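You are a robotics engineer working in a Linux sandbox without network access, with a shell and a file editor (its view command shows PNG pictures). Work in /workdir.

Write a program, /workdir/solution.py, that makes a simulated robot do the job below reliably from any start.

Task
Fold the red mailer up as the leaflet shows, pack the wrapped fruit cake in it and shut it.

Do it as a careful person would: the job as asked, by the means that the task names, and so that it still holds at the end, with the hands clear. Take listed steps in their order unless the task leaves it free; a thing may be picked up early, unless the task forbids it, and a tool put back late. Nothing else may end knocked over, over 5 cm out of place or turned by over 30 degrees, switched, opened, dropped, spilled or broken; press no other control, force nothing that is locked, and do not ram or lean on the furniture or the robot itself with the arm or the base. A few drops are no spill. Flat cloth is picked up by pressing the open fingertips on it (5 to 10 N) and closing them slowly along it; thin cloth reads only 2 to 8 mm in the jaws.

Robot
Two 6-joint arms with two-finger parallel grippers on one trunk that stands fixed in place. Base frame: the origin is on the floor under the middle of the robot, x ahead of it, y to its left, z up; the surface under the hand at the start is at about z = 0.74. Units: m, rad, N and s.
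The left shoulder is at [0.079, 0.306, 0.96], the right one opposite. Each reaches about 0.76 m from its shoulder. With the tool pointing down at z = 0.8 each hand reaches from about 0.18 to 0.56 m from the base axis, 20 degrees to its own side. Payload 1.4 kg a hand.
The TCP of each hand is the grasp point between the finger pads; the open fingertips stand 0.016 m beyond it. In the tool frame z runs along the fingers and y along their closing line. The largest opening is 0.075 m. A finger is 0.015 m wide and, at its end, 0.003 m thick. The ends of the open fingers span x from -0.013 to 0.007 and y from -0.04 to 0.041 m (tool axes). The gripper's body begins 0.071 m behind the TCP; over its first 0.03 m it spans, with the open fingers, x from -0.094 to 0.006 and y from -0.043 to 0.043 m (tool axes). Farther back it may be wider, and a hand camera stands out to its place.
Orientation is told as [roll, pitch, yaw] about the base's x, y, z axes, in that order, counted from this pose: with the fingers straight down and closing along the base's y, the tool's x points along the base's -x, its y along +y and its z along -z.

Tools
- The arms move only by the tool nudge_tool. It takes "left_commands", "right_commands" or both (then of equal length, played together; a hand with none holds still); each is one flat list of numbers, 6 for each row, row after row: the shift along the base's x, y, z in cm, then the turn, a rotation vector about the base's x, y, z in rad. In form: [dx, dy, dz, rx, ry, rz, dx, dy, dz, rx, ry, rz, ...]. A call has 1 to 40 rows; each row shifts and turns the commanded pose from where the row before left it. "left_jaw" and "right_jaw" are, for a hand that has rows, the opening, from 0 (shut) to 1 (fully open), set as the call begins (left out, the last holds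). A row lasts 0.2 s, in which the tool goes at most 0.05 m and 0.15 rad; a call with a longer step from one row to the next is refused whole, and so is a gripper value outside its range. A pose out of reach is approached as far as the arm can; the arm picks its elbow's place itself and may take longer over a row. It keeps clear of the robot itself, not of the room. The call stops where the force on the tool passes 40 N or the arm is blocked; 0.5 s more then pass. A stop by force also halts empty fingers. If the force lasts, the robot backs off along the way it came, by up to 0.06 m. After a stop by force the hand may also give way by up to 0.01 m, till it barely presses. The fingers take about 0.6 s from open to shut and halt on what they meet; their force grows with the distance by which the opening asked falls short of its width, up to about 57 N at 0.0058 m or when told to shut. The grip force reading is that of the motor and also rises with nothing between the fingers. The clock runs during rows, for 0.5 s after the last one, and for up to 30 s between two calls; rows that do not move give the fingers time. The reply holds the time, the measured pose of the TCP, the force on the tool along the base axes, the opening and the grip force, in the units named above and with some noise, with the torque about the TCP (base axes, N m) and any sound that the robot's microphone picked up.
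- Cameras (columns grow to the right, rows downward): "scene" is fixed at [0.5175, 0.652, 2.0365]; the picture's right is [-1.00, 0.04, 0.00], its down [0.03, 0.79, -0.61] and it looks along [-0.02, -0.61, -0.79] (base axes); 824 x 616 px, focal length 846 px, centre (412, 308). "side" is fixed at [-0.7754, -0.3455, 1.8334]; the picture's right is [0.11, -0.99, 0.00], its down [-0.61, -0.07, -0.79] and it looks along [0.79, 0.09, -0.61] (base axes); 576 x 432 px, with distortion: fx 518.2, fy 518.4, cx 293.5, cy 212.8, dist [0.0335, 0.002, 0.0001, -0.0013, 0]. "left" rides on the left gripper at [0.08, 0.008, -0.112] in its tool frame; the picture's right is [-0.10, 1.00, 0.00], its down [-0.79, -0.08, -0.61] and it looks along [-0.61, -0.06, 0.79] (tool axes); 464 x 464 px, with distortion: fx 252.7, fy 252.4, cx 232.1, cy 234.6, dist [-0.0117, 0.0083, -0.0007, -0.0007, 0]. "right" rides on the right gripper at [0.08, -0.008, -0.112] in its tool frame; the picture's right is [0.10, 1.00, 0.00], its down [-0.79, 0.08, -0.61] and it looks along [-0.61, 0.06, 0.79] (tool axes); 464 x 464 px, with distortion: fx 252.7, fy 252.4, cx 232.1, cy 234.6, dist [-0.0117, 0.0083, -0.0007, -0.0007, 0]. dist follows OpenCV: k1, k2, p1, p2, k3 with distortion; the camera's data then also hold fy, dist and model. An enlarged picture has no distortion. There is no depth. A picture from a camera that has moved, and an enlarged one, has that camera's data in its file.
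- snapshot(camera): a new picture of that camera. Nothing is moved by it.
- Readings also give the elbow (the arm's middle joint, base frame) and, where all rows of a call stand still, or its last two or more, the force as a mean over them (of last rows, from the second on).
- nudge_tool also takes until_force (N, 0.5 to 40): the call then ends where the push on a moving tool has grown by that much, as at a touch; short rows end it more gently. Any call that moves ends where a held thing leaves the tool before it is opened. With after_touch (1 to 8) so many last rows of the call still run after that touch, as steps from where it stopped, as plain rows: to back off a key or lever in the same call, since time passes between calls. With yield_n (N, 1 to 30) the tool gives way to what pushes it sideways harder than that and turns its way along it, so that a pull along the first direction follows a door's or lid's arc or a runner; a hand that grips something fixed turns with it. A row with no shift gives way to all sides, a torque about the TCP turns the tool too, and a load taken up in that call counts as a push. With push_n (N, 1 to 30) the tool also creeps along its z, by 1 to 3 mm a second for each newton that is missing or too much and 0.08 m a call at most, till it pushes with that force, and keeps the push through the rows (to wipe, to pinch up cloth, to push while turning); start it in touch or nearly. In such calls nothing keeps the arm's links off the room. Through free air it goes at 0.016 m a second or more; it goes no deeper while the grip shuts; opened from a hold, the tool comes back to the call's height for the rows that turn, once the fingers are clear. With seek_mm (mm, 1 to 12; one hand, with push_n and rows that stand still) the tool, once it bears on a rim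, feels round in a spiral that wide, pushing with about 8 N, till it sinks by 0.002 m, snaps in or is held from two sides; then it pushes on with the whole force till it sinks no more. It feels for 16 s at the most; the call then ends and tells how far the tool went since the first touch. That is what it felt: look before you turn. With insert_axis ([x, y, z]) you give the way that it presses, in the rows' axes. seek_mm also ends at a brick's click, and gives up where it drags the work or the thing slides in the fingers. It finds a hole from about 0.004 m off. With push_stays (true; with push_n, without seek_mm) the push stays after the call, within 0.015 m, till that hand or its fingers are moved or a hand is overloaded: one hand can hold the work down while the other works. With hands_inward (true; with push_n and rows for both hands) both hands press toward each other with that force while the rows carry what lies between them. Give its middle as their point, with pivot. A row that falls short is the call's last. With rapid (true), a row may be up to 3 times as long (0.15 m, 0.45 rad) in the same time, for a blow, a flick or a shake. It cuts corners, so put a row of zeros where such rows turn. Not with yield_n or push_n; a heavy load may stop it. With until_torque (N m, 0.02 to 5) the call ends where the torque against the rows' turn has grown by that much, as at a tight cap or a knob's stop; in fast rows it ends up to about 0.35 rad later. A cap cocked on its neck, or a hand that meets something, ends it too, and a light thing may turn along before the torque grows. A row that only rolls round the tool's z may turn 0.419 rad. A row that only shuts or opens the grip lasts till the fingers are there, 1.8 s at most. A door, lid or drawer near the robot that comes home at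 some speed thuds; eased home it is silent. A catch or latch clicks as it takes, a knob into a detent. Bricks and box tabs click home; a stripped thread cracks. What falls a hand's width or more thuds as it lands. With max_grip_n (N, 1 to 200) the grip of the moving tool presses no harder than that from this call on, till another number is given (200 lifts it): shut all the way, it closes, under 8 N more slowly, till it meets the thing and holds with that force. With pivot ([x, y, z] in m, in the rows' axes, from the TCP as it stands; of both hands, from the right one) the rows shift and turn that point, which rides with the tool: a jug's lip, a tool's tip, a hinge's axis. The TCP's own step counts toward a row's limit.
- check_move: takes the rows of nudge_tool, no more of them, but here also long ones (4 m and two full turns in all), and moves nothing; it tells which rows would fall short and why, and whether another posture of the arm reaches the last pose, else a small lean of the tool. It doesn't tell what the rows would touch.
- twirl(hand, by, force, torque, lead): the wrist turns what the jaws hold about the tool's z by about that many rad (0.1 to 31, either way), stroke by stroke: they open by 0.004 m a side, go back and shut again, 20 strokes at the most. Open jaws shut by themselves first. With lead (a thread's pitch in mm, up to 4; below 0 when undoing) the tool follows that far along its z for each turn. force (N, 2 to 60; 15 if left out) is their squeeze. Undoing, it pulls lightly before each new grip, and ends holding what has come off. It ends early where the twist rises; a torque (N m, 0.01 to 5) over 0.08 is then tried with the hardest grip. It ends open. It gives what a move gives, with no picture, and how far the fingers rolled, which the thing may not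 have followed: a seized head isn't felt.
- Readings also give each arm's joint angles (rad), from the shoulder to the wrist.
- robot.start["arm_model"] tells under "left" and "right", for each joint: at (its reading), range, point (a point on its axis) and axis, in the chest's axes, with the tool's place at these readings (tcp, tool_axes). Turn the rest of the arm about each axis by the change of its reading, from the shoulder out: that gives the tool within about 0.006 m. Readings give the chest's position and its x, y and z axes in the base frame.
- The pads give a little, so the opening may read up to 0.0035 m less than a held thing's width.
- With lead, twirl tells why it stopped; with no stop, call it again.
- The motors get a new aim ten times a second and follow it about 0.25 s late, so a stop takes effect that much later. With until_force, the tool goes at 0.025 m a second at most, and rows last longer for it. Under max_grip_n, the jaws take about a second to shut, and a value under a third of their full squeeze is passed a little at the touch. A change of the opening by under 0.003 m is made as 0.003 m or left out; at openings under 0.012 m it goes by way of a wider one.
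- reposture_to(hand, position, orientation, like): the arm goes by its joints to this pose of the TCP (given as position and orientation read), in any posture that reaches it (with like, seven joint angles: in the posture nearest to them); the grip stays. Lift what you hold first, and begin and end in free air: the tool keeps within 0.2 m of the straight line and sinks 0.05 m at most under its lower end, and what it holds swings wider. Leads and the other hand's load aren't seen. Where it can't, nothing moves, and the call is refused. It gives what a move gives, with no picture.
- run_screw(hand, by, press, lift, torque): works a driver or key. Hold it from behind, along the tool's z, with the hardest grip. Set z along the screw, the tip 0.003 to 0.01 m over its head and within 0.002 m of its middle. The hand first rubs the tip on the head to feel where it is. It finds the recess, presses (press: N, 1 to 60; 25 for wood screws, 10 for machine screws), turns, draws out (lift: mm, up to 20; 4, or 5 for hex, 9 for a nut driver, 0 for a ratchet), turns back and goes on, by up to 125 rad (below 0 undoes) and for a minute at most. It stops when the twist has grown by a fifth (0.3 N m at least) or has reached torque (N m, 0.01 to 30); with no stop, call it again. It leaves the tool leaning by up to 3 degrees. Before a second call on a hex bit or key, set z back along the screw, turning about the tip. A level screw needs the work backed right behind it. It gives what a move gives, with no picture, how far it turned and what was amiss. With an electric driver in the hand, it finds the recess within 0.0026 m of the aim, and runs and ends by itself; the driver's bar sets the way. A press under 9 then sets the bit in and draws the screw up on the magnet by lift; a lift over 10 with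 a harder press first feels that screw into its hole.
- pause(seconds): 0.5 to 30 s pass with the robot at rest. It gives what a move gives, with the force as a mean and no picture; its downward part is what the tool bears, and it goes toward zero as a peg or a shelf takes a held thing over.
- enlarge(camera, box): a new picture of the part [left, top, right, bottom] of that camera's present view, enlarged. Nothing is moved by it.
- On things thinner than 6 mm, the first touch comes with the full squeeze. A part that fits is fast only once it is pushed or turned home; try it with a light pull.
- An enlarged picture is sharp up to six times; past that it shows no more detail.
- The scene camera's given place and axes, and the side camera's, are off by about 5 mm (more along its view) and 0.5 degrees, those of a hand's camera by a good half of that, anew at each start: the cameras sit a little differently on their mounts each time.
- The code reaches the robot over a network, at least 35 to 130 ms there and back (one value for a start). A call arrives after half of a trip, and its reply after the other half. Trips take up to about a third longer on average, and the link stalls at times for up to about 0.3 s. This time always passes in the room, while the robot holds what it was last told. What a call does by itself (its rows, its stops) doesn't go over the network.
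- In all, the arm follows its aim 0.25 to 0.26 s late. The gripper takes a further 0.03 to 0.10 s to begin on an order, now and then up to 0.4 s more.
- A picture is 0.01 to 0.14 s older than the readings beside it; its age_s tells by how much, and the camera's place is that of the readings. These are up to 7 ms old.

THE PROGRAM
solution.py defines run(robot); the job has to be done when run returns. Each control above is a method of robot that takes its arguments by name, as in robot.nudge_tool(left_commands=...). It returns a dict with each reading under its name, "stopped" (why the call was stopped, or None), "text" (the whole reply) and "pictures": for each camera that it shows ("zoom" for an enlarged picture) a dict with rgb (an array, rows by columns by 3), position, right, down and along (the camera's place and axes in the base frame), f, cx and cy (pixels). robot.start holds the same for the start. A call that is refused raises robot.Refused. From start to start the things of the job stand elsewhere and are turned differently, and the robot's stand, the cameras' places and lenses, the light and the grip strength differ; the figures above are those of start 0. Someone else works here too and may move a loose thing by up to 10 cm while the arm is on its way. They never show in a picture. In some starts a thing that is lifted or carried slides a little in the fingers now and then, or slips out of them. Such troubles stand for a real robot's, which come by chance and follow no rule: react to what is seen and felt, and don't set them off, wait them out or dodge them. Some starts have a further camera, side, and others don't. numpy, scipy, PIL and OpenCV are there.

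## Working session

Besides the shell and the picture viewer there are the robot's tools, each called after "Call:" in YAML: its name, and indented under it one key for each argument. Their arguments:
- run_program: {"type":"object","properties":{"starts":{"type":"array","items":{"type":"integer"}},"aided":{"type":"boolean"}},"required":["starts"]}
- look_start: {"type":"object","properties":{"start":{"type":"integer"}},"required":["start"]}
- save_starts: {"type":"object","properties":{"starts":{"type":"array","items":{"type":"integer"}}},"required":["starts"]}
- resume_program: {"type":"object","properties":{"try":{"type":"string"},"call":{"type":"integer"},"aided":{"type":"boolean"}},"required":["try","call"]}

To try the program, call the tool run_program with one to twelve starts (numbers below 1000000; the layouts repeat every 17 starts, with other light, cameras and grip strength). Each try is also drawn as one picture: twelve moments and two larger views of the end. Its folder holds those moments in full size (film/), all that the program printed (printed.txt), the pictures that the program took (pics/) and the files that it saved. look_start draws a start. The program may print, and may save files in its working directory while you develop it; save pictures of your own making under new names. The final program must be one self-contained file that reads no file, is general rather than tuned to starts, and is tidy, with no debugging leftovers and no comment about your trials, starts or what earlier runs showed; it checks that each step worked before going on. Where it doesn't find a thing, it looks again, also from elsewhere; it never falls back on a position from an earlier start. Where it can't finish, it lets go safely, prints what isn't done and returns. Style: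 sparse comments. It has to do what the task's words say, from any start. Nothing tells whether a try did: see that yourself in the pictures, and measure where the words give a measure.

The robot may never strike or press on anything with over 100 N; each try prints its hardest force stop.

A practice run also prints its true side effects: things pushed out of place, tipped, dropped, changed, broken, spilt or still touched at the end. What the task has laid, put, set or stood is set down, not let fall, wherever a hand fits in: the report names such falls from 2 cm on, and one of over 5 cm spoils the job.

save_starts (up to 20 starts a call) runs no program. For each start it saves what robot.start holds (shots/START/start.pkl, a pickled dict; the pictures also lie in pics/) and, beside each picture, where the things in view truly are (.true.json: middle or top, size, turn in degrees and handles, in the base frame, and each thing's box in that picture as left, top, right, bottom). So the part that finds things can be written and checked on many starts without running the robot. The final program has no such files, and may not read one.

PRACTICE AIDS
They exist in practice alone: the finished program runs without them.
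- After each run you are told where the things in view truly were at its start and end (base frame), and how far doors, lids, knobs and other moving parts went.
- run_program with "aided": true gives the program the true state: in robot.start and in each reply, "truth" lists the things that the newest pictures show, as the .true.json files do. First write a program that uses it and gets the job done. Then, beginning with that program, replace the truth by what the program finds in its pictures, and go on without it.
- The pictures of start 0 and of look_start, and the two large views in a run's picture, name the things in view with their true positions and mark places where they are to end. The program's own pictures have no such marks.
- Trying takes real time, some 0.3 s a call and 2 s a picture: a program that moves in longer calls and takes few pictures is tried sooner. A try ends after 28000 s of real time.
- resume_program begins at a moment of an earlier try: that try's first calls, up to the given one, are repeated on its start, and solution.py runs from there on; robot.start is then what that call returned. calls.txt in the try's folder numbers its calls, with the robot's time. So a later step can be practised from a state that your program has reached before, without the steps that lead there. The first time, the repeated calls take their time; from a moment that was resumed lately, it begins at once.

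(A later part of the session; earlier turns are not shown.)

```bash
cd /workdir && cat p1.py p2.py
```

```text
def spaced(outline, step=7.0):
    corners = np.array(outline, float)
    return np.vstack([np.linspace(a, b, int(np.linalg.norm(b - a) / step) + 1, endpoint=False)
                      for a, b in zip(corners, np.roll(corners, -1, 0))])


def level(points, height):
    return np.c_[points, np.full(len(points), height)]


def clockwise(outline):
    return cv2.contourArea(np.float32(outline), True) < 0


def both_faces(outline):
    """Each face runs clockwise as seen from outside. The card's cut edges are left out: they are not red."""
    points = spaced(outline if clockwise(outline) else outline[::-1])
    return level(points, CARD), level(points[::-1], 0)


FACES = {name: both_faces(panel[3]) for name, panel in PANELS.items()}


def mailer_faces(angles):
    faces = []
    for name, layers in FACES.items():
        R, t = placement(name, angles)
        faces += [layer @ R.T + t for layer in layers]
    return faces


def cake_slice(height, inset):
    x, y, corner = 75 - inset, 27.5 - inset, 4
    return level(spaced(symmetric([(-x, y - corner), (corner - x, y), (x - corner, y), (x, y - corner)]), 4), height)


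CAKE = [cake_slice(*layer) for layer in ((1, 3), (5, 0), (12, 0), (19, 0), (26, 0), (33, 0), (37.5, 4))]


def laid(points, pose):
    """Points of a thing that lies on the table at (x, y, yaw), in the base frame."""
    return points @ turn(Z, pose[2]).T + (pose[0], pose[1], TABLE)


def sample(image, pixels):
    """Bilinear lookup; NaN outside the picture."""
    return ndimage.map_coordinates(image, [pixels[..., 1], pixels[..., 0]], order=1, cval=np.nan)


class View:
    """A hand camera's picture, sorted by colour at twice its size."""

    def __init__(self, picture, arm, opening):
        self.arm, self.joints = arm, arm.joints_of(picture)
        self.focal = 2 * np.array([picture['f'], picture.get('fy', picture['f'])])
        self.centre = 2 * np.array([picture['cx'], picture['cy']]) + SHIFT
        self.lens = picture.get('dist', [0] * 5)
        self.rgb = cv2.resize(cv2.GaussianBlur(picture['rgb'].astype(np.float32), (0, 0), 0.6), None, fx=2, fy=2)
        self.place()
        r, g, b = cv2.split(self.rgb / (self.rgb.sum(2, keepdims=True) + 20))
        self.own = self.gripper(opening)
        dark = (self.rgb.max(2) < 90) & (np.abs(r - b) < 0.09) & (r > b - 0.01) & (g < r + 0.02)
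        self.hidden = self.own | (cv2.dilate(cv2.erode(dark.astype(np.uint8), None, iterations=3), None, iterations=6) > 0)
        red, cake = r - 2 * g + b > 0.2, (g - b > 0.042) & (r - g < 1.1 * (g - b)) & (r - b < 0.26)
        self.masks = {'mailer': red, 'beside': ~red, 'cake': cake, 'green': cake & (g > r), 'cream': cake & (g < r)}
        self.fields = {}

    def place(self):
        self.position, self.axes = self.arm.camera(self.joints)

    def project(self, points):
        local = (points - self.position) @ self.axes
        x, y = np.moveaxis(np.clip(local[..., :2] / np.maximum(local[..., 2:], 5), -2, 2), -1, 0)
        k1, k2, p1, p2, _ = self.lens
        square = x * x + y * y
        gain = 1 + k1 * square + k2 * square ** 2 + 2 * (p1 * y + p2 * x)
        return np.stack([x * gain + p2 * square, y * gain + p1 * square], -1) * self.focal + self.centre

    def vote(self, colour, points):
        """1 for points that fall on a colour, -1 beside it, 0 out of sight."""
        votes = np.pad(np.where(self.hidden, 0, 2 * self.masks[colour].astype(np.int8) - 1), 1)
        pixels = np.clip(self.project(points) + 1.5, 0, len(votes) - 1).astype(int)
        return votes[pixels[..., 1], pixels[..., 0]]

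    def draw(self, outlines):
        mask = np.zeros(self.rgb.shape[:2], np.uint8)
        for pixels in outlines:
            cv2.fillPoly(mask, [np.int32(pixels * 16)], 1, shift=4)
        return mask

    def gripper(self, opening):
        tip, R = self.arm.pose(self.joints)
        finger = np.array([(6, 0, 0), (6, 3, 0), (-6, 3, 0), (-6, 0, 0), (6, 0, -78), (6, 32, -78), (-50, 32, -61), (-95, 0, -63)])
        body = np.array([(x, y, z) for x in (-94, 10) for y in (-72, 72) for z in (-74, -141)])
        parts = [(finger + (0, opening / 2, 0)) * (1, s, 1) for s in SIDES] + [body]
        hulls = [cv2.convexHull(np.float32(self.project(tip + part @ R.T)))[:, 0] for part in parts]
        return cv2.dilate(self.draw(hulls), None, iterations=16) > 0

    def distance(self, thing):
        """Signed distance to the thing's edge in the picture, NaN where a gripper hides it."""
        if thing not in self.fields:
            inside = cv2.morphologyEx(self.masks[thing].astype(np.uint8), cv2.MORPH_CLOSE, np.ones((7, 7)))
            inside = ndimage.binary_fill_holes(cv2.morphologyEx(inside, cv2.MORPH_OPEN, np.ones((3, 3))))
            away = [cv2.distanceTransform(np.uint8(~part | self.hidden), cv2.DIST_L2, 5) for part in (inside, ~inside)]
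            field = np.clip(np.where(inside, 0.5 - away[1], away[0] - 0.5), -200, 200)
            self.fields[thing] = np.where(self.hidden, np.nan, cv2.GaussianBlur(field, (0, 0), 1))
        return self.fields[thing]

    def contour(self, faces):
        """Which points lie on the common silhouette of the faces that are turned to the camera."""
        outlines = [self.project(face) for face in faces]
        shown = np.concatenate([[not clockwise(pixels)] * len(pixels) for pixels in outlines])
        filled = cv2.morphologyEx(self.draw(p for p in outlines if not clockwise(p)), cv2.MORPH_CLOSE, np.ones((7, 7)))
        return shown & (sample(cv2.erode(filled, None).astype(np.float32), np.vstack(outlines)) < 0.6)

    def mismatch(self, thing, faces):
        """Pixels where the picture and the faces clearly disagree, and pixels where both show the thing."""
        field, drawn = self.distance(thing), self.draw([self.project(face) for face in faces])
        near, core = cv2.dilate(drawn, None, iterations=40) > 0, cv2.erode(drawn, None, iterations=6) > 0
        extra = near & (cv2.dilate(drawn, None, iterations=6) == 0) & (field < -3)
        return extra.sum() + (core & (field > 5)).sum(), (core & (field < 0)).sum()


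def fit(views, thing, shape, guess, spread, scales=(24, 16, 10, 6, 4, 3, 2, 1.5, 1.5)):
    """Moves a shape's parameters until its silhouettes lie on the thing's edges; also tells how many points do."""
    x, spread = np.array(guess, float), np.array(spread, float)
    for scale in scales:
        faces = shape(x)
        rims = [view.contour(faces) for view in views]

        def errors(values):
            points = np.vstack(shape(values))
            return np.concatenate([sample(v.distance(thing), v.project(points[rim])) for v, rim in zip(views, rims)])

        for _ in range(2):
            error = errors(x)
            slopes = np.array([(errors(x + 0.02 * step) - error) / 0.02 for step in np.diag(spread)]).T
            seen = np.isfinite(slopes).all(1)
            error, slopes = error[seen], slopes[seen]
            weighted = slopes.T / (scale ** 2 + error ** 2) / 8
            x -= spread * np.linalg.solve(weighted @ slopes + np.eye(len(x)), weighted @ error + (x - guess) / spread)
    return x, int((np.abs(error) < 3).sum()), len(error)


BLANK = mailer_faces({})
AROUND_BLANK = symmetric([(-150, 60), (-150, 130), (-115, 190), (-85, 215), (-40, 265), (40, 265), (85, 215), (125, 185),
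                          (200, 175), (255, 130), (315, 100), (325, 30)])


def dots(faces):
    """Some points well inside the faces."""
    return np.vstack([0.7 * face[::8] + 0.3 * face.mean(0) for face in faces[::2]])


BLANK_PATTERN = [('mailer', dots(BLANK)), ('beside', level(spaced(AROUND_BLANK, 40), 0))]


def search(views, pattern, centre, reach, steps):
    """The pose around a centre at which the points of a pattern best fall on their colours, and its score."""
    xs, ys, yaws = (c + np.arange(-r, r + 1, s) for c, r, s in zip(centre, reach, steps))
    spots = level(np.stack(np.meshgrid(xs, ys), -1).reshape(-1, 2), TABLE)
    found = []
    for yaw in yaws:
        scores = np.min([sum(view.vote(colour, spots[:, None] + points @ turn(Z, yaw).T).mean(1) for view in views)
                         for colour, points in pattern], 0)
        found.append((scores.max(), (*spots[scores.argmax(), :2], yaw)))
    score, pose = max(found)
    return np.array(pose, float), score


def sight_blank(view, pose):
    """Where the camera truly stands in the frame of the flat card, or None."""
    def placed(x):
        return turn(Z, pose[2]) @ rot(np.radians(x[3:])), np.r_[pose[:2], TABLE] + x[:3]

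    def shape(x):
        R, t = placed(x)
        return [face @ R.T + t for face in BLANK]

    x, good, count = fit([view], 'mailer', shape, np.zeros(6), [25, 25, 15, 4, 4, 4])
    wrong, right = view.mismatch('mailer', shape(x))
    sight_blank.info = good, count, wrong, right
    if good < max(100, 0.7 * count) or wrong > 0.02 * right:
        return None
    R, t = placed(x)
    return (view.position - t) @ R, R.T @ view.axes


def fingertip_pixels(view):
    """Where the ends of the open fingers should show."""
    tip, R = view.arm.pose(view.joints)
    return view.project(tip + np.array([(5.5, s * 39, 0) for s in SIDES]) @ R.T)


def find_fingertips(views, half=44):
    """Where they do show: the topmost points that stay dark in all pictures."""
    bright = np.max([view.rgb.max(2) for view in views], 0)
    tips = []
    for u, v in fingertip_pixels(views[0]).astype(int) - half:
        window = bright[v:v + 2 * half, u:u + 2 * half]
        labels = ndimage.label(window < np.percentile(window, [3, 50]).mean())[0]
        rows, columns = np.nonzero(labels == np.bincount(labels[-1], labels[-1] > 0).argmax())
        top = rows < rows.min() + 6
        tips.append((u + columns[top].mean(), v + rows[top].mean() - 3.5))
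    return np.array(tips)


def calibrate(arms, sightings, fingertips, poses):
    """Fits the arms' errors and the card's poses to the sightings and to the fingertips' pixels."""
    count = 2 * len(ARM_ERRORS)

    def errors(x):
        for arm, values in zip(arms, x[:count].reshape(2, -1)):
            arm.correct(values)
        found = []
        for view, place, axes, index in sightings:
            pose, ray = x[count:].reshape(-1, 3)[index], axes @ (0, -0.39, 0.92)
            sight = -ray * place[2] / ray[2]
            view.place()
            R = view.axes @ axes.T
            found.append(np.r_[(view.position + R @ sight * (1 + view.arm.depth) - laid(place + sight, pose)) / 1.1,
                               np.degrees(rotvec(R @ turn(Z, -pose[2]))) / 0.25])
        for view, pixels in fingertips:
            view.place()
            found.append((fingertip_pixels(view) - pixels).ravel() / 1.2)
        return np.concatenate([x[:count]] + [e / (1 + e @ e / 40) ** 0.25 for e in found])

    x = least_squares(errors, np.concatenate([arm.errors for arm in arms] + list(poses)), ftol=1e-3, max_nfev=20).x
    calibrate.left = errors(x)[count:]
    return x[count:].reshape(-1, 3)
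```

```bash
cd /workdir && cat p3.py f2.py
```

```text
CELL = 4.0
CORNER = np.array([120, -700])
MAP = np.stack(np.meshgrid(np.arange(CORNER[0], 1000, CELL), np.arange(CORNER[1], 700, CELL), TABLE, indexing='ij'), -1)[:, :, 0]


def table_votes(views, pose):
    """For each cell of MAP, how many pictures show the table there and how many show something else."""
    yes, no = np.zeros((2, *MAP.shape[:2]))
    ring = laid(level(spaced(AROUND_BLANK), 0), pose)
    for view in views:
        total = view.rgb.sum(2) + 20
        r, g, b = cv2.split(view.rgb / total[..., None])
        traits = [np.where(view.hidden, np.nan, trait) for trait in ((r - b) / 0.045, (2 * g - r - b) / 0.05, np.log(total) / 1.1)]
        usual = np.array([sample(trait, view.project(ring)) for trait in traits])
        if np.isfinite(usual[0]).sum() < 25:
            continue
        pixels = view.project(MAP)
        odd = np.max([np.abs(sample(trait, pixels) - mean) for trait, mean in zip(traits, np.nanpercentile(usual, 40, 1))], 0)
        yes += odd < 1
        no += odd > 1
    return yes, no


def placed(points, poses):
    """Points (x, y) of a thing at many poses at once."""
    poses, points = np.atleast_2d(poses), np.array(points, float)
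    spots = (poses[:, :1] + 1j * poses[:, 1:2]) + np.exp(1j * np.radians(poses[:, 2:])) * (points[:, 0] + 1j * points[:, 1])
    return np.stack([spots.real, spots.imag], -1)


def grid(*ranges):
    return np.stack(np.meshgrid(*[np.arange(*r, dtype=float) for r in ranges]), -1).reshape(-1, len(ranges))


def area(outlines):
    mask = np.zeros(MAP.shape[:2], np.uint8)
    for outline in outlines:
        cv2.fillPoly(mask, [np.int32((outline - CORNER)[:, ::-1] / CELL + 0.5)], 1)
    return mask > 0


def clearance(mask):
    """A function that tells how far points lie outside the masked cells."""
    field = (ndimage.distance_transform_edt(~mask) - ndimage.distance_transform_edt(mask)) * CELL
    return lambda points: ndimage.map_coordinates(field, np.moveaxis(points - CORNER, -1, 0) / CELL, order=1, mode='nearest')


def short(values, wanted):
    return np.maximum(wanted - values, 0)


OUTLINE = spaced(symmetric([(-124, 105), (-106, 161), (-63, 171), (-56, 238), (56, 238), (63, 171), (177, 150), (218, 150),
                            (244, 95), (299, 85)]), 50)
CAKE_OUTLINE = symmetric([(-75, 28), (0, 28), (75, 28)])
ELBOW_ROOM = symmetric([(-150, 310), (-80, 365), (0, 385), (90, 385), (160, 350)])
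LOW_HANDS = spaced(symmetric([(-150, 200), (-50, 325), (20, 325), (40, 265), (160, 280), (160, 200), (120, 140)]), 50)
TRAY = symmetric([(-65, 112), (70, 150)])
PLACES = grid((350, 435, 3), (-159, 110, 3), (-30, 31, 2))


class Room:
    """The table's near edge, the things that stand about, and the best places to work between them."""

    def __init__(self, yes, no, pose, cake):
        known = clearance(area([*placed(OUTLINE, pose), *placed(CAKE_OUTLINE, cake)]))(MAP[..., :2])
        table = ndimage.binary_opening((yes > 0.5 * no) & (known > 6), iterations=2)
        other = (yes <= 0.5 * no) & (no > 0) & (known > 14)
        self.find_edge(table & (MAP[..., 0] > 180), other)
        self.clear = clearance(ndimage.binary_opening(other & (self.depth(MAP[..., :2]) > 10), iterations=3))
        self.home = PLACES[self.work_cost(PLACES).argmin()]
        self.near = LEFT if self.home[1] > -30 else RIGHT
        self.costs = {'edge': self.edge_cost, 'flat': self.work_cost, 'work': self.work_cost}
        self.goals = {'edge': PLACES[self.edge_cost(PLACES).argmin()], 'flat': self.home, 'work': self.home}

    def find_edge(self, table, other):
        """The line with most of the table's border on it and no table before it."""
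        inside, border, found = MAP[table, :2], MAP[table & ndimage.binary_dilation(other), :2], []
        for angle in np.arange(-60, 60, 0.5):
            along = np.sort(inside @ heading(angle)[:2])
            depths = border @ heading(angle)[:2]
            for offset in np.arange(along[0], along[len(along) // 100], 2):
                near = np.abs(depths - offset) < 4
                found.append((near.sum() - np.searchsorted(along, offset - 6) / 3, angle, depths[near].mean() - 2 if near.any() else offset))
        _, self.angle, self.offset = max(found)
        self.edge = LEFT if self.angle < 0 else RIGHT

    def depth(self, points):
        """How far points lie inside the table's edge."""
        return points @ heading(self.angle)[:2] - self.offset

    def crowding(self, points, poses, wanted=25):
        return (short(self.clear(placed(points, poses)), wanted) ** 2).sum(1) / 150

    def edge_cost(self, poses):
        """A corner of the front wall has to jut over the table's edge."""
        corner = placed([(-124, self.edge * 78)], poses)[:, 0]
        misses = ((self.depth(corner) + 29) / 5, (corner[:, 0] - 298) / 12, (poses[:, 2] - 0.6 * self.angle) / 5, poses[:, 1] / 150)
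        return np.square(misses).sum(0) + self.crowding(OUTLINE, poses)

    def work_cost(self, poses):
        """The arms need room and an easy reach, and the table has to bear the floor."""
        x, y, yaw = poses.T
        jutting = short(self.depth(placed([(-61, self.edge * 108)], poses)[:, 0]), 0)
        misses = (x - 392) / 14, yaw / 4, short(-np.abs(y), -45) / 30, y / 100, jutting / 5
        return np.square(misses).sum(0) + self.crowding([*ELBOW_ROOM, (250, self.edge * 290), (300, 90), (300, -90)], poses)

    def suits(self, stage, pose):
        now, best = self.costs[stage](np.array([pose, self.goals[stage]]))
        return now < best + 5

    def route(self, start, goal):
        """Poses from start to goal that keep the card away from the things around."""
        shares = np.linspace(0, 1, int(np.abs((goal - start) * (1, 1, 3)).max() / 25) + 2)[:, None]
        routes = [(start + shares * (goal - start) + np.sin(np.pi * shares) * (*bow, 0), bow) for bow in grid(*[(-60, 61, 15)] * 2)]
        return min(routes, key=lambda way: self.crowding(OUTLINE, way[0]).mean() + way[1] @ way[1] / 1000)[0]

    def needed(self, pose, stages):
        """Clearance from the ground that card and hands sweep on their way through these stages."""
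        swept = []
        for stage, goal in stages.items():
            swept += [*placed({'work': LOW_HANDS, 'pack': TRAY}.get(stage, OUTLINE), self.route(pose, goal))]
            pose = goal
        return clearance(area(swept))

    def parking(self, cake, needed, later, shoulders):
        """The hand that is to pack the cake, and a pose for it out of the way that points at its shoulder."""
        spots, found = grid((440, 720, 8), (-450, 500, 8)), []
        for side, shoulder in shoulders.items():
            reach = (spots - shoulder[:2]) @ (1, 1j)
            poses = np.c_[spots, np.degrees(np.angle(reach))]
            now, then, edge = ((short(room(placed(CAKE_OUTLINE, poses)), 32) ** 2).sum(1) / 100 for room in (needed, later, self.depth))
            boom = ((placed([(-165, 0)], poses)[:, 0] - self.home[:2]) * (1, side) - (115, 190)).max(1)
            misses = short(-np.abs(reach), -600) / 22, short(boom, 0) / 12, short(side * (spots[:, 1] - self.home[1]), 60)
            cost = (now + np.minimum(then, 7) + edge + np.square(misses).sum(0) + np.linalg.norm(spots - cake[:2], axis=1) / 100
                    + self.crowding(CAKE_OUTLINE + symmetric([(-150, 40), (0, 70)]), poses, 40)
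                    + self.crowding([(20, side * 350), (150, side * 350)], self.home) + short(side * cake[1], -40) / 15)
            found.append((cost.min(), side, poses[cost.argmin()]))
        return min(found)[1:]


def ready(side, wide=False):
    """A pose clear of the mailer at every stage, from which the camera sees it."""
    if wide:
        return at(side, 25, 215, 275), hand(side, 90, 40, 112)
    return at(side, 25, 178, 275), hand(side, 90, 26, 120)


def before(side):
    """A pose from which the camera sees the mailer from the robot's side."""
    return at(side, -60, 150, 200), hand(side, 165, 14, 150)


DRAG_SPOTS = symmetric([(0, 75), (0, 140), (0, 208), (93, 70), (93, 133), (184, 0.1), (184, 70), (195, 120)])


def drag_hold(rig, side, track):
    """Tool axes with which a fingertip can follow a track, or None."""
    ways = (hand(side, 150, lean, 135) for lean in (18, 32))
    return next((R for R in ways if rig.reaches(side, *((point, R) for point in track))), None)


def drag(rig, room, route):
    """Slides the flat card along as much of a route as two fingertips far apart can follow."""
    rig.set_frame(BASE)
    for count in range(len(route), 1, -1):
        tracks = [level(track, CARD) for track in placed(DRAG_SPOTS, route[:count]).swapaxes(0, 1)
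                  if room.depth(track).min() > 25 and room.clear(track).min() > 95 and track[:, 0].min() > 285]
        left, right = ([(track, R) for track in tracks if (R := drag_hold(rig, s, track)) is not None] for s in SIDES)
        pairs = [(a, b) for a in left for b in right if (a[0] - b[0])[:, 1].min() > 140]
        if pairs:
            break
    else:
        raise Trouble('the fingers find no hold on the flat mailer')
    holds = dict(zip(SIDES, max(pairs, key=lambda pair: np.linalg.norm(pair[0][0][0] - pair[1][0][0]))))
    rig.move({s: [(track[0] + 170 * Z, R), (track[0] + 50 * Z, R)] for s, (track, R) in holds.items()}, jaws=0)
    for s, (track, R) in holds.items():
        press(rig, s, track[0], R, 11)
    rig.move({s: [(np.r_[point[:2], rig.aim[s][0][2]], R, 4 * unit(way) - 11 * Z) for point, way in zip(track[1:], np.diff(track, axis=0))]
              for s, (track, R) in holds.items()}, step=15, hold=2, tag='dragged')
    rig.move({s: [(None, None, -8 * Z), (rig.aim[s][0] + 8 * Z, None), (rig.aim[s][0] + 170 * Z, None)] for s in SIDES})
    return route[count - 1]


def moved(point, R, pose, start):
    """A hand's pose in the frame of a thing at its start, once it has gone with the thing to another pose."""
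    spin = turn(Z, pose[2] - start[2])
    return np.r_[(pose - start)[:2], 0] @ turn(Z, start[2]) + spin @ point, spin @ R


def carry(rig, route):
    """Slides the mailer along a route by its standing front wall."""
    side = LEFT if route[:, 1].mean() > -10 else RIGHT
    grip, R = take_front(rig, side, 40, 10)
    rig.go(side, *[moved(grip, R, pose, route[0]) for pose in route[1:]], step=15, hold=2, tag='carried')
    let_go(rig, side)
    return route[-1]


CAKE_GRASPS = [(turn(Z, end) @ (along, 0, 20), turn(Z, end) @ turn(X, tilt) @ hand(LEFT, 0, lean, 0))
               for along, tilt, lean in ((0, 0, 26), (0, 0, 36), (0, 0, 44), (0, 10, 36), (0, -10, 36), (22, 0, 44), (22, 10, 44),
                                         (22, -10, 44), (48, 0, 44)) for end in (0, 180)]
CAKE_WEIGHT = 3.5 * Z


def over(grasp, height):
    point, R = grasp
    return point + height * (Z - R[:, 2] * (0.5, 0.5, 0)), R


def cake_grasp(rig, sides, grasps):
    """The first hand and grasp, in the cake's frame, that are in reach, or None."""
    return next(((side, grasp) for side in sides for grasp in grasps if rig.reaches(side, grasp, over(grasp, 45))), None)


def rakes(rig, side):
    """Fingertip paths that draw a crosswise cake nearer: by its far edge, or at the last by an end."""
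    shoulder = (rig.arms[side].points[0] - rig.origin) @ rig.axes * (1, 1, 0)
    signs = np.r_[np.sign(shoulder[:2]), 1]
    toward = unit(shoulder - signs * (50, 0, 0))
    azimuth = np.degrees(np.arctan2(toward[1], toward[0]))
    for along, lean in ((40, 45), (45, 50), (55, 55)):
        start = signs * (along, -27.5, 32) - 18 * np.tan(np.radians(lean)) * toward
        yield [start + 20 * Z + 10 * toward, start, start + signs * (0, 80, 0)], hand(LEFT, azimuth, lean, azimuth)
    yield signs * [(100, 8, 50), (98, 4, 18), (78, 4, 18), (58, 26, 18), (30, 50, 18), (42, 66, 22)], hand(LEFT, azimuth, 46, azimuth)


def rake_cake(rig):
    sides = sorted(SIDES, key=lambda s: np.linalg.norm(rig.arms[s].points[0] - rig.origin))
    for ways in zip(*(rakes(rig, side) for side in sides)):
        for side, (points, R) in zip(sides, ways):
            if rig.reaches(side, *((point, R) for point in points)):
                rig.go(side, over((points[0], R), 100), jaws=0)
                rig.go(side, *[(point, R) for point in points], step=8, hold=1, tag='raked')
                return rig.go(side, (points[-1] + 15 * Z, R), over((points[-1], R), 110))
    raise Trouble('the cake lies out of reach')


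def grip_cake(rig, side, grasp):
    rig.go(side, grasp, step=15, hold=1)
    rig.grip(side, 0, 5, hold=8)
    if not 30 < rig.opening(side) < 66:
        raise Trouble('the cake is not in the fingers')


def leave_cake(rig, side, opening=JAWS):
    rig.grip(side, opening, hold=3)
    rig.go(side, over(rig.aim[side][:2], 90), tag='left cake')


def shift_cake(rig, side, grasp, cake, goal):
    """Carries the gripped cake just over the table toward a goal, or as near to it as the arm can."""
    change, pulls = goal - cake, np.outer(range(0, 101, 10), np.r_[unit(rig.arms[side].points[0, :2] - goal[:2]), 0])

    def within_reach(pose):
        return next((near for near in pose + pulls if rig.reaches(side, over(moved(*grasp, near, cake), 12))), None)

    ways = []
    for angle in (change[2] + 90) % 180 - 90 + np.array([0, 180, -180]):
        poses = (within_reach(cake + share * np.r_[change[:2], angle]) for share in np.linspace(0, 1, 13)[1:])
        ways.append([cake, *takewhile(lambda pose: pose is not None, poses)])
    way = max(ways, key=lambda poses: len(poses) - np.linalg.norm((poses[-1] - goal)[:2]) / 50)
    path = [moved(*grasp, pose, cake) for pose in way]
    rig.go(side, *[(point + 12 * Z, R, CAKE_WEIGHT) for point, R in path], step=15, carrying=True, tag='shifted')
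    rig.go(side, path[-1], step=5, hold=1, carrying=True)
    leave_cake(rig, side)
    return way[-1]


def lay_cake(rig, side):
    """Carries the gripped cake round the lid, over the side wall and down on the mailer's floor."""
    grip, R, _ = rig.aim[side]
    down = turn(Y, -11) @ hand(side, 90, np.degrees(np.arccos(-R[2, 2])))
    spot, out = np.array([5, 0, CARD + 25.5]), max(side * grip[1], 250)
    way = [(grip + 15 * Z, R), (at(side, max(grip[0] - 60, 100), out, 35), R), (at(side, 40, 245, 35), R), (at(side, -15, 205, 112), down),
           (spot + (-14, 0, 84), down)]
    rig.go(side, *[(*pose, CAKE_WEIGHT) for pose in way], step=22, hold=1, carrying=True, tag='over')
    rig.go(side, (spot + (-3, 0, 20), down, CAKE_WEIGHT), step=15, carrying=True, tag='in')
    rig.go(side, (spot, down), step=6, hold=1, carrying=True, tag='down')
    rig.grip(side, 64, hold=3)
    rig.go(side, (spot + (-16, 0, 110), down), tag='out')
```

```bash
cd /workdir && cat p4.py j1.py
```

```text
def cake_dots(xs):
    return np.array([(x, y, 37) for x in xs for y in (-16, -5, 5, 16)], float)


CAKE_PATTERN = [('cream', cake_dots((-60, -45))), ('green', cake_dots((-13, 13))), ('cream', cake_dots((45, 60)))]
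FOLDS = list(PANELS)[1:]


def find_cake(views, centre, reach):
    """The pose of the cake on the table within reach of a centre, or None."""
    found = [(*search([view], CAKE_PATTERN, centre, (*reach, 90), (11, 11, 15)), view) for view in views]
    found = sorted((one for one in found if one[1] > 0.5), key=lambda one: -one[1])
    for guess, _, _ in found:
        seeing = [view for pose, _, view in found if np.linalg.norm((pose - guess)[:2]) < 40]
        pose, good, count = fit(seeing, 'cake', lambda x: [laid(face, x) for face in CAKE], guess, (15, 15, 10))
        find_cake.info = len(seeing), good, count
        if good > max(30, 0.55 * count):
            return pose
    return None


def fit_mailer(views, pose, angles, loose):
    """The mailer's pose and folds nearest to a guess, after the share of its pixels that they do not explain."""
    def shape(x):
        return [laid(face, x) for face in mailer_faces(dict(zip(FOLDS, x[3:])))]

    guess, spread = [*pose, *(angles[name] for name in FOLDS)], [10, 10, 5, *(20 if name in loose else 3 for name in FOLDS)]
    x = fit(views, 'mailer', shape, guess, spread)[0]
    wrong, right = np.sum([view.mismatch('mailer', shape(x)) for view in views], 0)
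    return wrong / (wrong + right + 1), x[:3], dict(zip(FOLDS, x[3:]))


def find_mailer(views, pose, angles, outcome, reach=130):
    """Fits the folds that a step should have left, unless those before it fit clearly better; searches if neither does."""
    def fitted(start):
        found = fit_mailer(views, start, {**angles, **outcome}, outcome)
        if outcome and found[0] > 0.001:
            before = fit_mailer(views, start, angles, outcome)
            return before if before[0] < 0.9 * found[0] - 0.001 else found
        return found

    found = fitted(pose)
    if found[0] > 0.03:
        pattern = [('mailer', dots(mailer_faces({**angles, **outcome})))]
        found = min(found, fitted(search(views, pattern, pose, (reach, reach, 40), (13, 13, 8))[0]), key=lambda one: one[0])
    return found


OVERVIEW = [{LEFT: ((390, 300, 320), (195, 30, 195)), RIGHT: ((360, -170, 320), (180, 22, 180))},
            {LEFT: ((360, 130, 320), (180, 22, 180)), RIGHT: ((410, -220, 320), (170, 38, 170))}]
AROUND = {LEFT: [(199, 25, 149), (111, 35, 111), (89, 35, 159), (67, 35, 137)],
          RIGHT: [(177, 22, 177), (199, 35, 129), (243, 35, 173), (89, 35, 159)]}
CLOSE = [((0, 190, 150), (170, 8, 90)), ((-10, 70, 120), (180, 24, 180)), ((-30, 30, 150), (90, 0, 90)), ((-20, 90, 130), (90, 28, 100)),
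         ((-20, 20, 170), (235, 14, 130)), ((50, 110, 150), (215, 42, 115)), ((110, 90, 130), (150, 35, 125))]


class Eyes:
    """Takes the hand cameras' pictures, and calibrates the arms on the flat card."""

    def __init__(self, robot, rig):
        self.robot, self.rig = robot, rig
        self.views, self.sightings, self.fingertips, self.poses = [], [], [], []

    def view(self, side):
        picture = self.robot.snapshot(camera=NAME[side])['pictures'][NAME[side]]
        return View(picture, self.rig.arms[side], self.rig.opening(side))

    def views_from(self, poses):
        self.rig.move({side: [pose] for side, pose in poses.items()}, hold=2)
        return [self.view(side) for side in poses]

    def sight(self, views):
        """Calibrates anew with these pictures of the flat card, and tells how many showed it well."""
        pose, before = self.poses[-1], len(self.sightings)
        for view in views:
            found = sight_blank(view, pose) or sight_blank(view, search([view], BLANK_PATTERN, pose, (150, 150, 16), (15, 15, 4))[0])
            self.sightings += [(view, *found, len(self.poses) - 1)] if found else []
        self.poses = list(calibrate(list(self.rig.arms.values()), self.sightings, self.fingertips, self.poses))
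        for view in self.views:
            view.place()
        self.rig.aim_here()
        return len(self.sightings) - before

    def facing(self, side, target, R, height=295):
        """A pose over the free middle of the table from which the camera has the target in its open field."""
        eye, sight = R @ self.rig.arms[side].eye, R @ (-0.24, 0, 0.97)
        x, y, _ = np.r_[target[:2], 0] + sight * (height + eye[2]) / sight[2] - eye
        return at(side, np.clip(x, 300, 450), np.clip(side * y, -110, 260), height), R

    def circle(self, target):
        """Pictures of a spot on the table from all around."""
        rig, views = self.rig, []
        rig.set_frame(BASE)
        for side in SIDES[::-1]:
            rig.go(-side, (at(-side, 370, 380, 310), hand(-side, 180, 25, 180)))
            for axes in AROUND[side]:
                pose = self.facing(side, target, hand(side, *axes))
                views += self.views_from({side: pose}) if rig.reaches(side, pose) else []
        return views

    def overview(self):
        self.rig.set_frame(BASE)
        return [view for poses in OVERVIEW for view in self.views_from({s: (point, hand(s, *axes)) for s, (point, axes) in poses.items()})]

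    def spot_blank(self, views):
        guesses = [(*search([view], BLANK_PATTERN, (450, 0, 0), (250, 400, 180), (25, 25, 8)), view) for view in views]
        return next(([pose] for pose, _, view in sorted(guesses, key=lambda guess: -guess[1]) if sight_blank(view, pose)), [])

    def survey(self):
        """Looks over the table and finds the flat card."""
        rig = self.rig
        self.views = [View(self.robot.start['pictures'][NAME[s]], rig.arms[s], rig.opening(s)) for s in SIDES]
        rig.move({s: [((max(rig.aim[s][0][0], 345), rig.aim[s][0][1], 315), hand(s, 180, 24, 180))] for s in SIDES}, jaws=JAWS)
        self.views += self.overview()
        self.poses = self.spot_blank(self.views) or self.spot_blank(self.circle((400, -100)))
        if not self.poses:
            raise Trouble('the flat mailer was not found')
        self.sight(self.views)
        self.views += self.circle(laid(50 * X, self.poses[0]))
        for arm in rig.arms.values():
            own = [view for view in self.views if view.arm is arm]
            self.fingertips.append((own[0], find_fingertips(own)))
        self.sight([view for view in self.views if all(view is not old[0] for old in self.sightings)])

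    def study(self, pose, home):
        """Calibrates on the flat card in the postures that the work will need."""
        rig = self.rig
        rig.set_frame(home)
        views = self.views_from({s: ready(s) for s in SIDES})
        for side in SIDES:
            rig.go(-side, ready(-side, True))
            for point, axes in CLOSE:
                views += self.views_from({side: (at(side, *point), hand(side, *axes))})
            rig.go(side, ready(side, True))
        self.poses.append(pose)
        if self.sight(views) < len(views) / 2:
            raise Trouble('the flat mailer was not seen well enough')


LOST = 0.3


class Job:
    """Takes the leaflet's steps in their order, and looks after each whether it worked."""

    def __init__(self, robot):
        self.rig = Hands(robot, robot.start)
        self.eyes = Eyes(robot, self.rig)
        self.pose = self.cake = self.first_cake = self.room = self.views = None
        self.packed = False

    def withdraw(self):
        self.rig.set_frame(np.clip(self.pose, (375, -130, -8), (430, 95, 8)))
        return self.eyes.views_from({s: ready(s, self.packed) for s in SIDES})

    def back_off(self):
        """Frees both hands after a mishap."""
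        rig = self.rig
        for side in SIDES:
            if rig.opening(side) > 0.5:
                with suppress(Trouble):
                    rig.grip(side, min(rig.opening(side) + 20, JAWS))
        for side in sorted(SIDES, key=lambda s: -rig.aim[s][0][2]):
            point, R, _ = rig.aim[side]
            if point[2] < 200:
                with suppress(Trouble):
                    point = point - 50 * R[:, 2] + 10 * Z
                    rig.go(side, (point, R), (np.r_[point[:2], max(point[2], 130)], R), step=15, hold=3)
        rig.sync()

    def look(self, outcome={}):
        """Finds the mailer and its folds anew, and makes its frame that of the hands."""
        rig, views = self.rig, self.withdraw()
        views += self.eyes.views_from({s: before(s) for s in SIDES})
        rig.move({s: [ready(s, self.packed)] for s in SIDES})
        doubt, pose, angles = find_mailer(views, self.pose, rig.angles, outcome)
        if doubt > LOST:
            doubt, pose, angles = find_mailer(self.eyes.overview(), self.pose, rig.angles, outcome, 260)
            self.withdraw()
        if doubt > LOST:
            raise Trouble('the mailer was lost from sight')
        self.pose, rig.angles, self.views = pose, angles, views
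        seen = None if self.packed else find_cake(views, self.cake, (120, 120))
        if seen is not None and np.linalg.norm((seen - self.cake)[:2]) > 15:
            self.cake = seen
        rig.set_frame(self.pose)

    def look_for_cake(self, views):
        for pictures in (lambda: views, self.eyes.overview, lambda: self.eyes.circle((620, 50))):
            seen = find_cake(pictures(), (550, 0, 0), (300, 500))
            if seen is not None:
                self.cake = seen
                return
        raise Trouble('the cake was not found')

    def holds_cake(self):
        """Whether the last look showed the cake lying along the mailer's floor."""
        seen = find_cake(self.views[2:], self.pose + (0, 0, 90), (33, 33))
        if seen is None:
            return False
        corners = (level(placed(CAKE_OUTLINE, seen)[0] - self.pose[:2], 0) @ turn(Z, self.pose[2]))[:, :2]
        return bool((np.abs(corners) < (68, 108)).all())

    def map_room(self):
        eyes = self.eyes
        self.room = Room(*table_votes(eyes.views, eyes.poses[0]), eyes.poses[0], self.first_cake)

    def reach_cake(self, sides, grasps):
        """Comes over the cake until it is seen to lie between the fingers; tells the hand and grasp, or None."""
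        rig, side = self.rig, None
        for _ in range(6):
            rig.set_frame(self.cake)
            found = cake_grasp(rig, [side] if side else sides, grasps)
            if not found:
                if side:
                    rig.go(side, over(rig.aim[side][:2], 70))
                return None
            if not side:
                rig.go(found[0], over(found[1], 130), jaws=JAWS)
            side, grasp = found
            views = self.eyes.views_from({side: over(grasp, 45)})
            seen = find_cake(views, self.cake, (110, 110))
            if seen is None:
                rig.go(side, over(grasp, 130))
                self.look_for_cake(self.withdraw())
                raise Trouble('the cake was not where it had been')
            seen[2] = self.cake[2] + (seen[2] - self.cake[2] + 90) % 180 - 90
            still, self.cake = np.abs(seen - self.cake).max() < 4, seen
            if still:
                rig.set_frame(self.cake)
                return found
        raise Trouble('the cake does not lie still')

    def park_cake(self, needed, later):
        rig = self.rig
        packer, goal = self.room.parking(self.cake, needed, later, {s: rig.arms[s].points[0] for s in SIDES})
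        rig.set_frame(self.cake)
        if not cake_grasp(rig, SIDES, CAKE_GRASPS[2:]):
            rake_cake(rig)
            return self.look_for_cake(self.withdraw())
        found = self.reach_cake((packer, -packer), CAKE_GRASPS[2:])
        if found:
            grip_cake(rig, *found)
            self.cake = shift_cake(rig, *found, self.cake, goal)

    def pack_cake(self):
        rig = self.rig
        side = LEFT if ((self.cake - self.pose) @ heading(self.pose[2] + 90)) > 0 else RIGHT
        found = self.reach_cake([side], CAKE_GRASPS[:4])
        if not found:
            tray = self.room.needed(self.pose, {'pack': self.pose})
            return self.park_cake(tray, tray)
        grip_cake(rig, *found)
        rig.set_frame(self.pose)
        lay_cake(rig, side)

    def try_to(self, action, *arguments, outcome={}):
        try:
            action(*arguments)
        except Trouble as trouble:
            print(f'Trying again: {trouble}')
            self.back_off()
        self.look(outcome)

    def in_the_way(self, needed):
        return not self.packed and needed(placed(CAKE_OUTLINE, self.cake)).min() < 10

    def slide(self, goal):
        route = self.room.route(self.pose, goal)
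        self.pose = carry(self.rig, route) if self.rig.angles['front'] > 60 else drag(self.rig, self.room, route)

    def arrange(self, stage):
        """Gets the cake out of the way and the mailer to where the stage needs it."""
        room = self.room
        for _ in range(12):
            if room.suits(stage, self.pose) and not self.in_the_way(room.needed(self.pose, {stage: self.pose})):
                return
            needed = room.needed(self.pose, {name: room.goals[name] for name in (['edge', 'flat'] if stage == 'edge' else [stage])})
            if self.in_the_way(needed):
                self.try_to(self.park_cake, needed, room.needed(room.home, {'work': room.home}))
            else:
                self.try_to(self.slide, room.goals[stage])
        raise Trouble('the mailer and the cake could not be put in place')

    def fold(self, what, stage, least, outcome, action, *arguments):
        """Repeats an action until the folds that it is to make are seen to stand."""
        for _ in range(4):
            if all(self.rig.angles[name] >= angle for name, angle in least.items()):
                return
            if self.rig.angles['flap'] < 30:
                self.arrange(stage)
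            self.try_to(action, self.rig, *arguments, outcome=outcome)
        if any(self.rig.angles[name] < angle for name, angle in least.items()):
            raise Trouble(f'{what} would not stay folded')

    def set_out(self):
        eyes = self.eyes
        eyes.survey()
        self.pose = eyes.poses[0]
        self.look_for_cake(eyes.views)
        self.first_cake = self.cake
        self.map_room()
        self.withdraw()
        self.arrange('edge')
        eyes.study(self.pose, self.room.home)
        self.pose = eyes.poses[-1]
        self.map_room()
        self.look()

    def raise_ends(self):
        edge = self.room.edge
        self.fold('the front wall', 'edge', {'front': 72}, {'front': 86}, fold_front_wall, edge, 160)
        self.fold('the back wall', 'flat', {'back': 22}, {'back': 34, 'front': 78}, break_back_crease, self.room.near)
        self.fold('the back wall', 'flat', {'back': 72}, {'back': 88, ('back ear', LEFT): -13, ('back ear', RIGHT): -13}, crease_back_wall, edge, 150)

    def turn_in_ears(self):
        for wall in ('back', 'front'):
            for side in SIDES:
                ear = f'{wall} ear', side
                self.fold('an ear', 'work', {ear: 60}, {ear: 87, wall: 72}, fold_ear, side, wall, self.room.edge, 160 if wall == 'back' else 155)

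    def lock_sides(self):
        sides = self.room.edge, -self.room.edge
        for side in sides:
            self.fold('a side wall', 'work', {('outer', side): 22}, {('outer', side): 33, 'front': 83}, crease_side, side)
        for side in sides:
            locked = {('outer', side): 90, ('rim', side): 81, ('inner', side): 98, ('front ear', side): 90, ('back ear', side): 90, 'front': 89, 'back': 89}
            self.fold('a side wall', 'work', {('outer', side): 82}, locked, roll_side, side)

    def pack(self):
        for _ in range(7):
            self.try_to(self.pack_cake)
            self.packed = self.holds_cake()
            if self.packed:
                return
        raise Trouble('the cake could not be packed')

    def shut(self):
        side = self.room.near
        for s in SIDES:
            self.fold('a lid wing', 'work', {('wing', s): 80}, {('wing', s): 90}, fold_wing, s, 152)
        self.fold('the tuck flap', 'work', {'flap': 50}, {'flap': 62, 'lid': -4}, crease_flap, side, 114)
        self.fold('the lid', 'work', {'lid': 35}, {'lid': 50}, crease_lid, side)
        self.fold('the lid', 'work', {'lid': 85, 'flap': 80}, {'lid': 90, 'flap': 90}, tuck_flap, side)


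def run(robot):
    job = Job(robot)
    steps = [('finding the mailer and the cake', job.set_out), ('raising the front and back wall', job.raise_ends),
             ('turning in the ears', job.turn_in_ears), ('locking the side walls', job.lock_sides),
             ('packing the cake', job.pack), ('shutting the lid', job.shut)]
    try:
        while steps:
            steps[0][1]()
            steps.pop(0)
        print('The cake is packed and the mailer is shut.')
    except (Trouble, robot.Refused) as trouble:
        job.back_off()
        print(f'Stopped, as {trouble}. Not done: {", ".join(name for name, _ in steps)}.')
```

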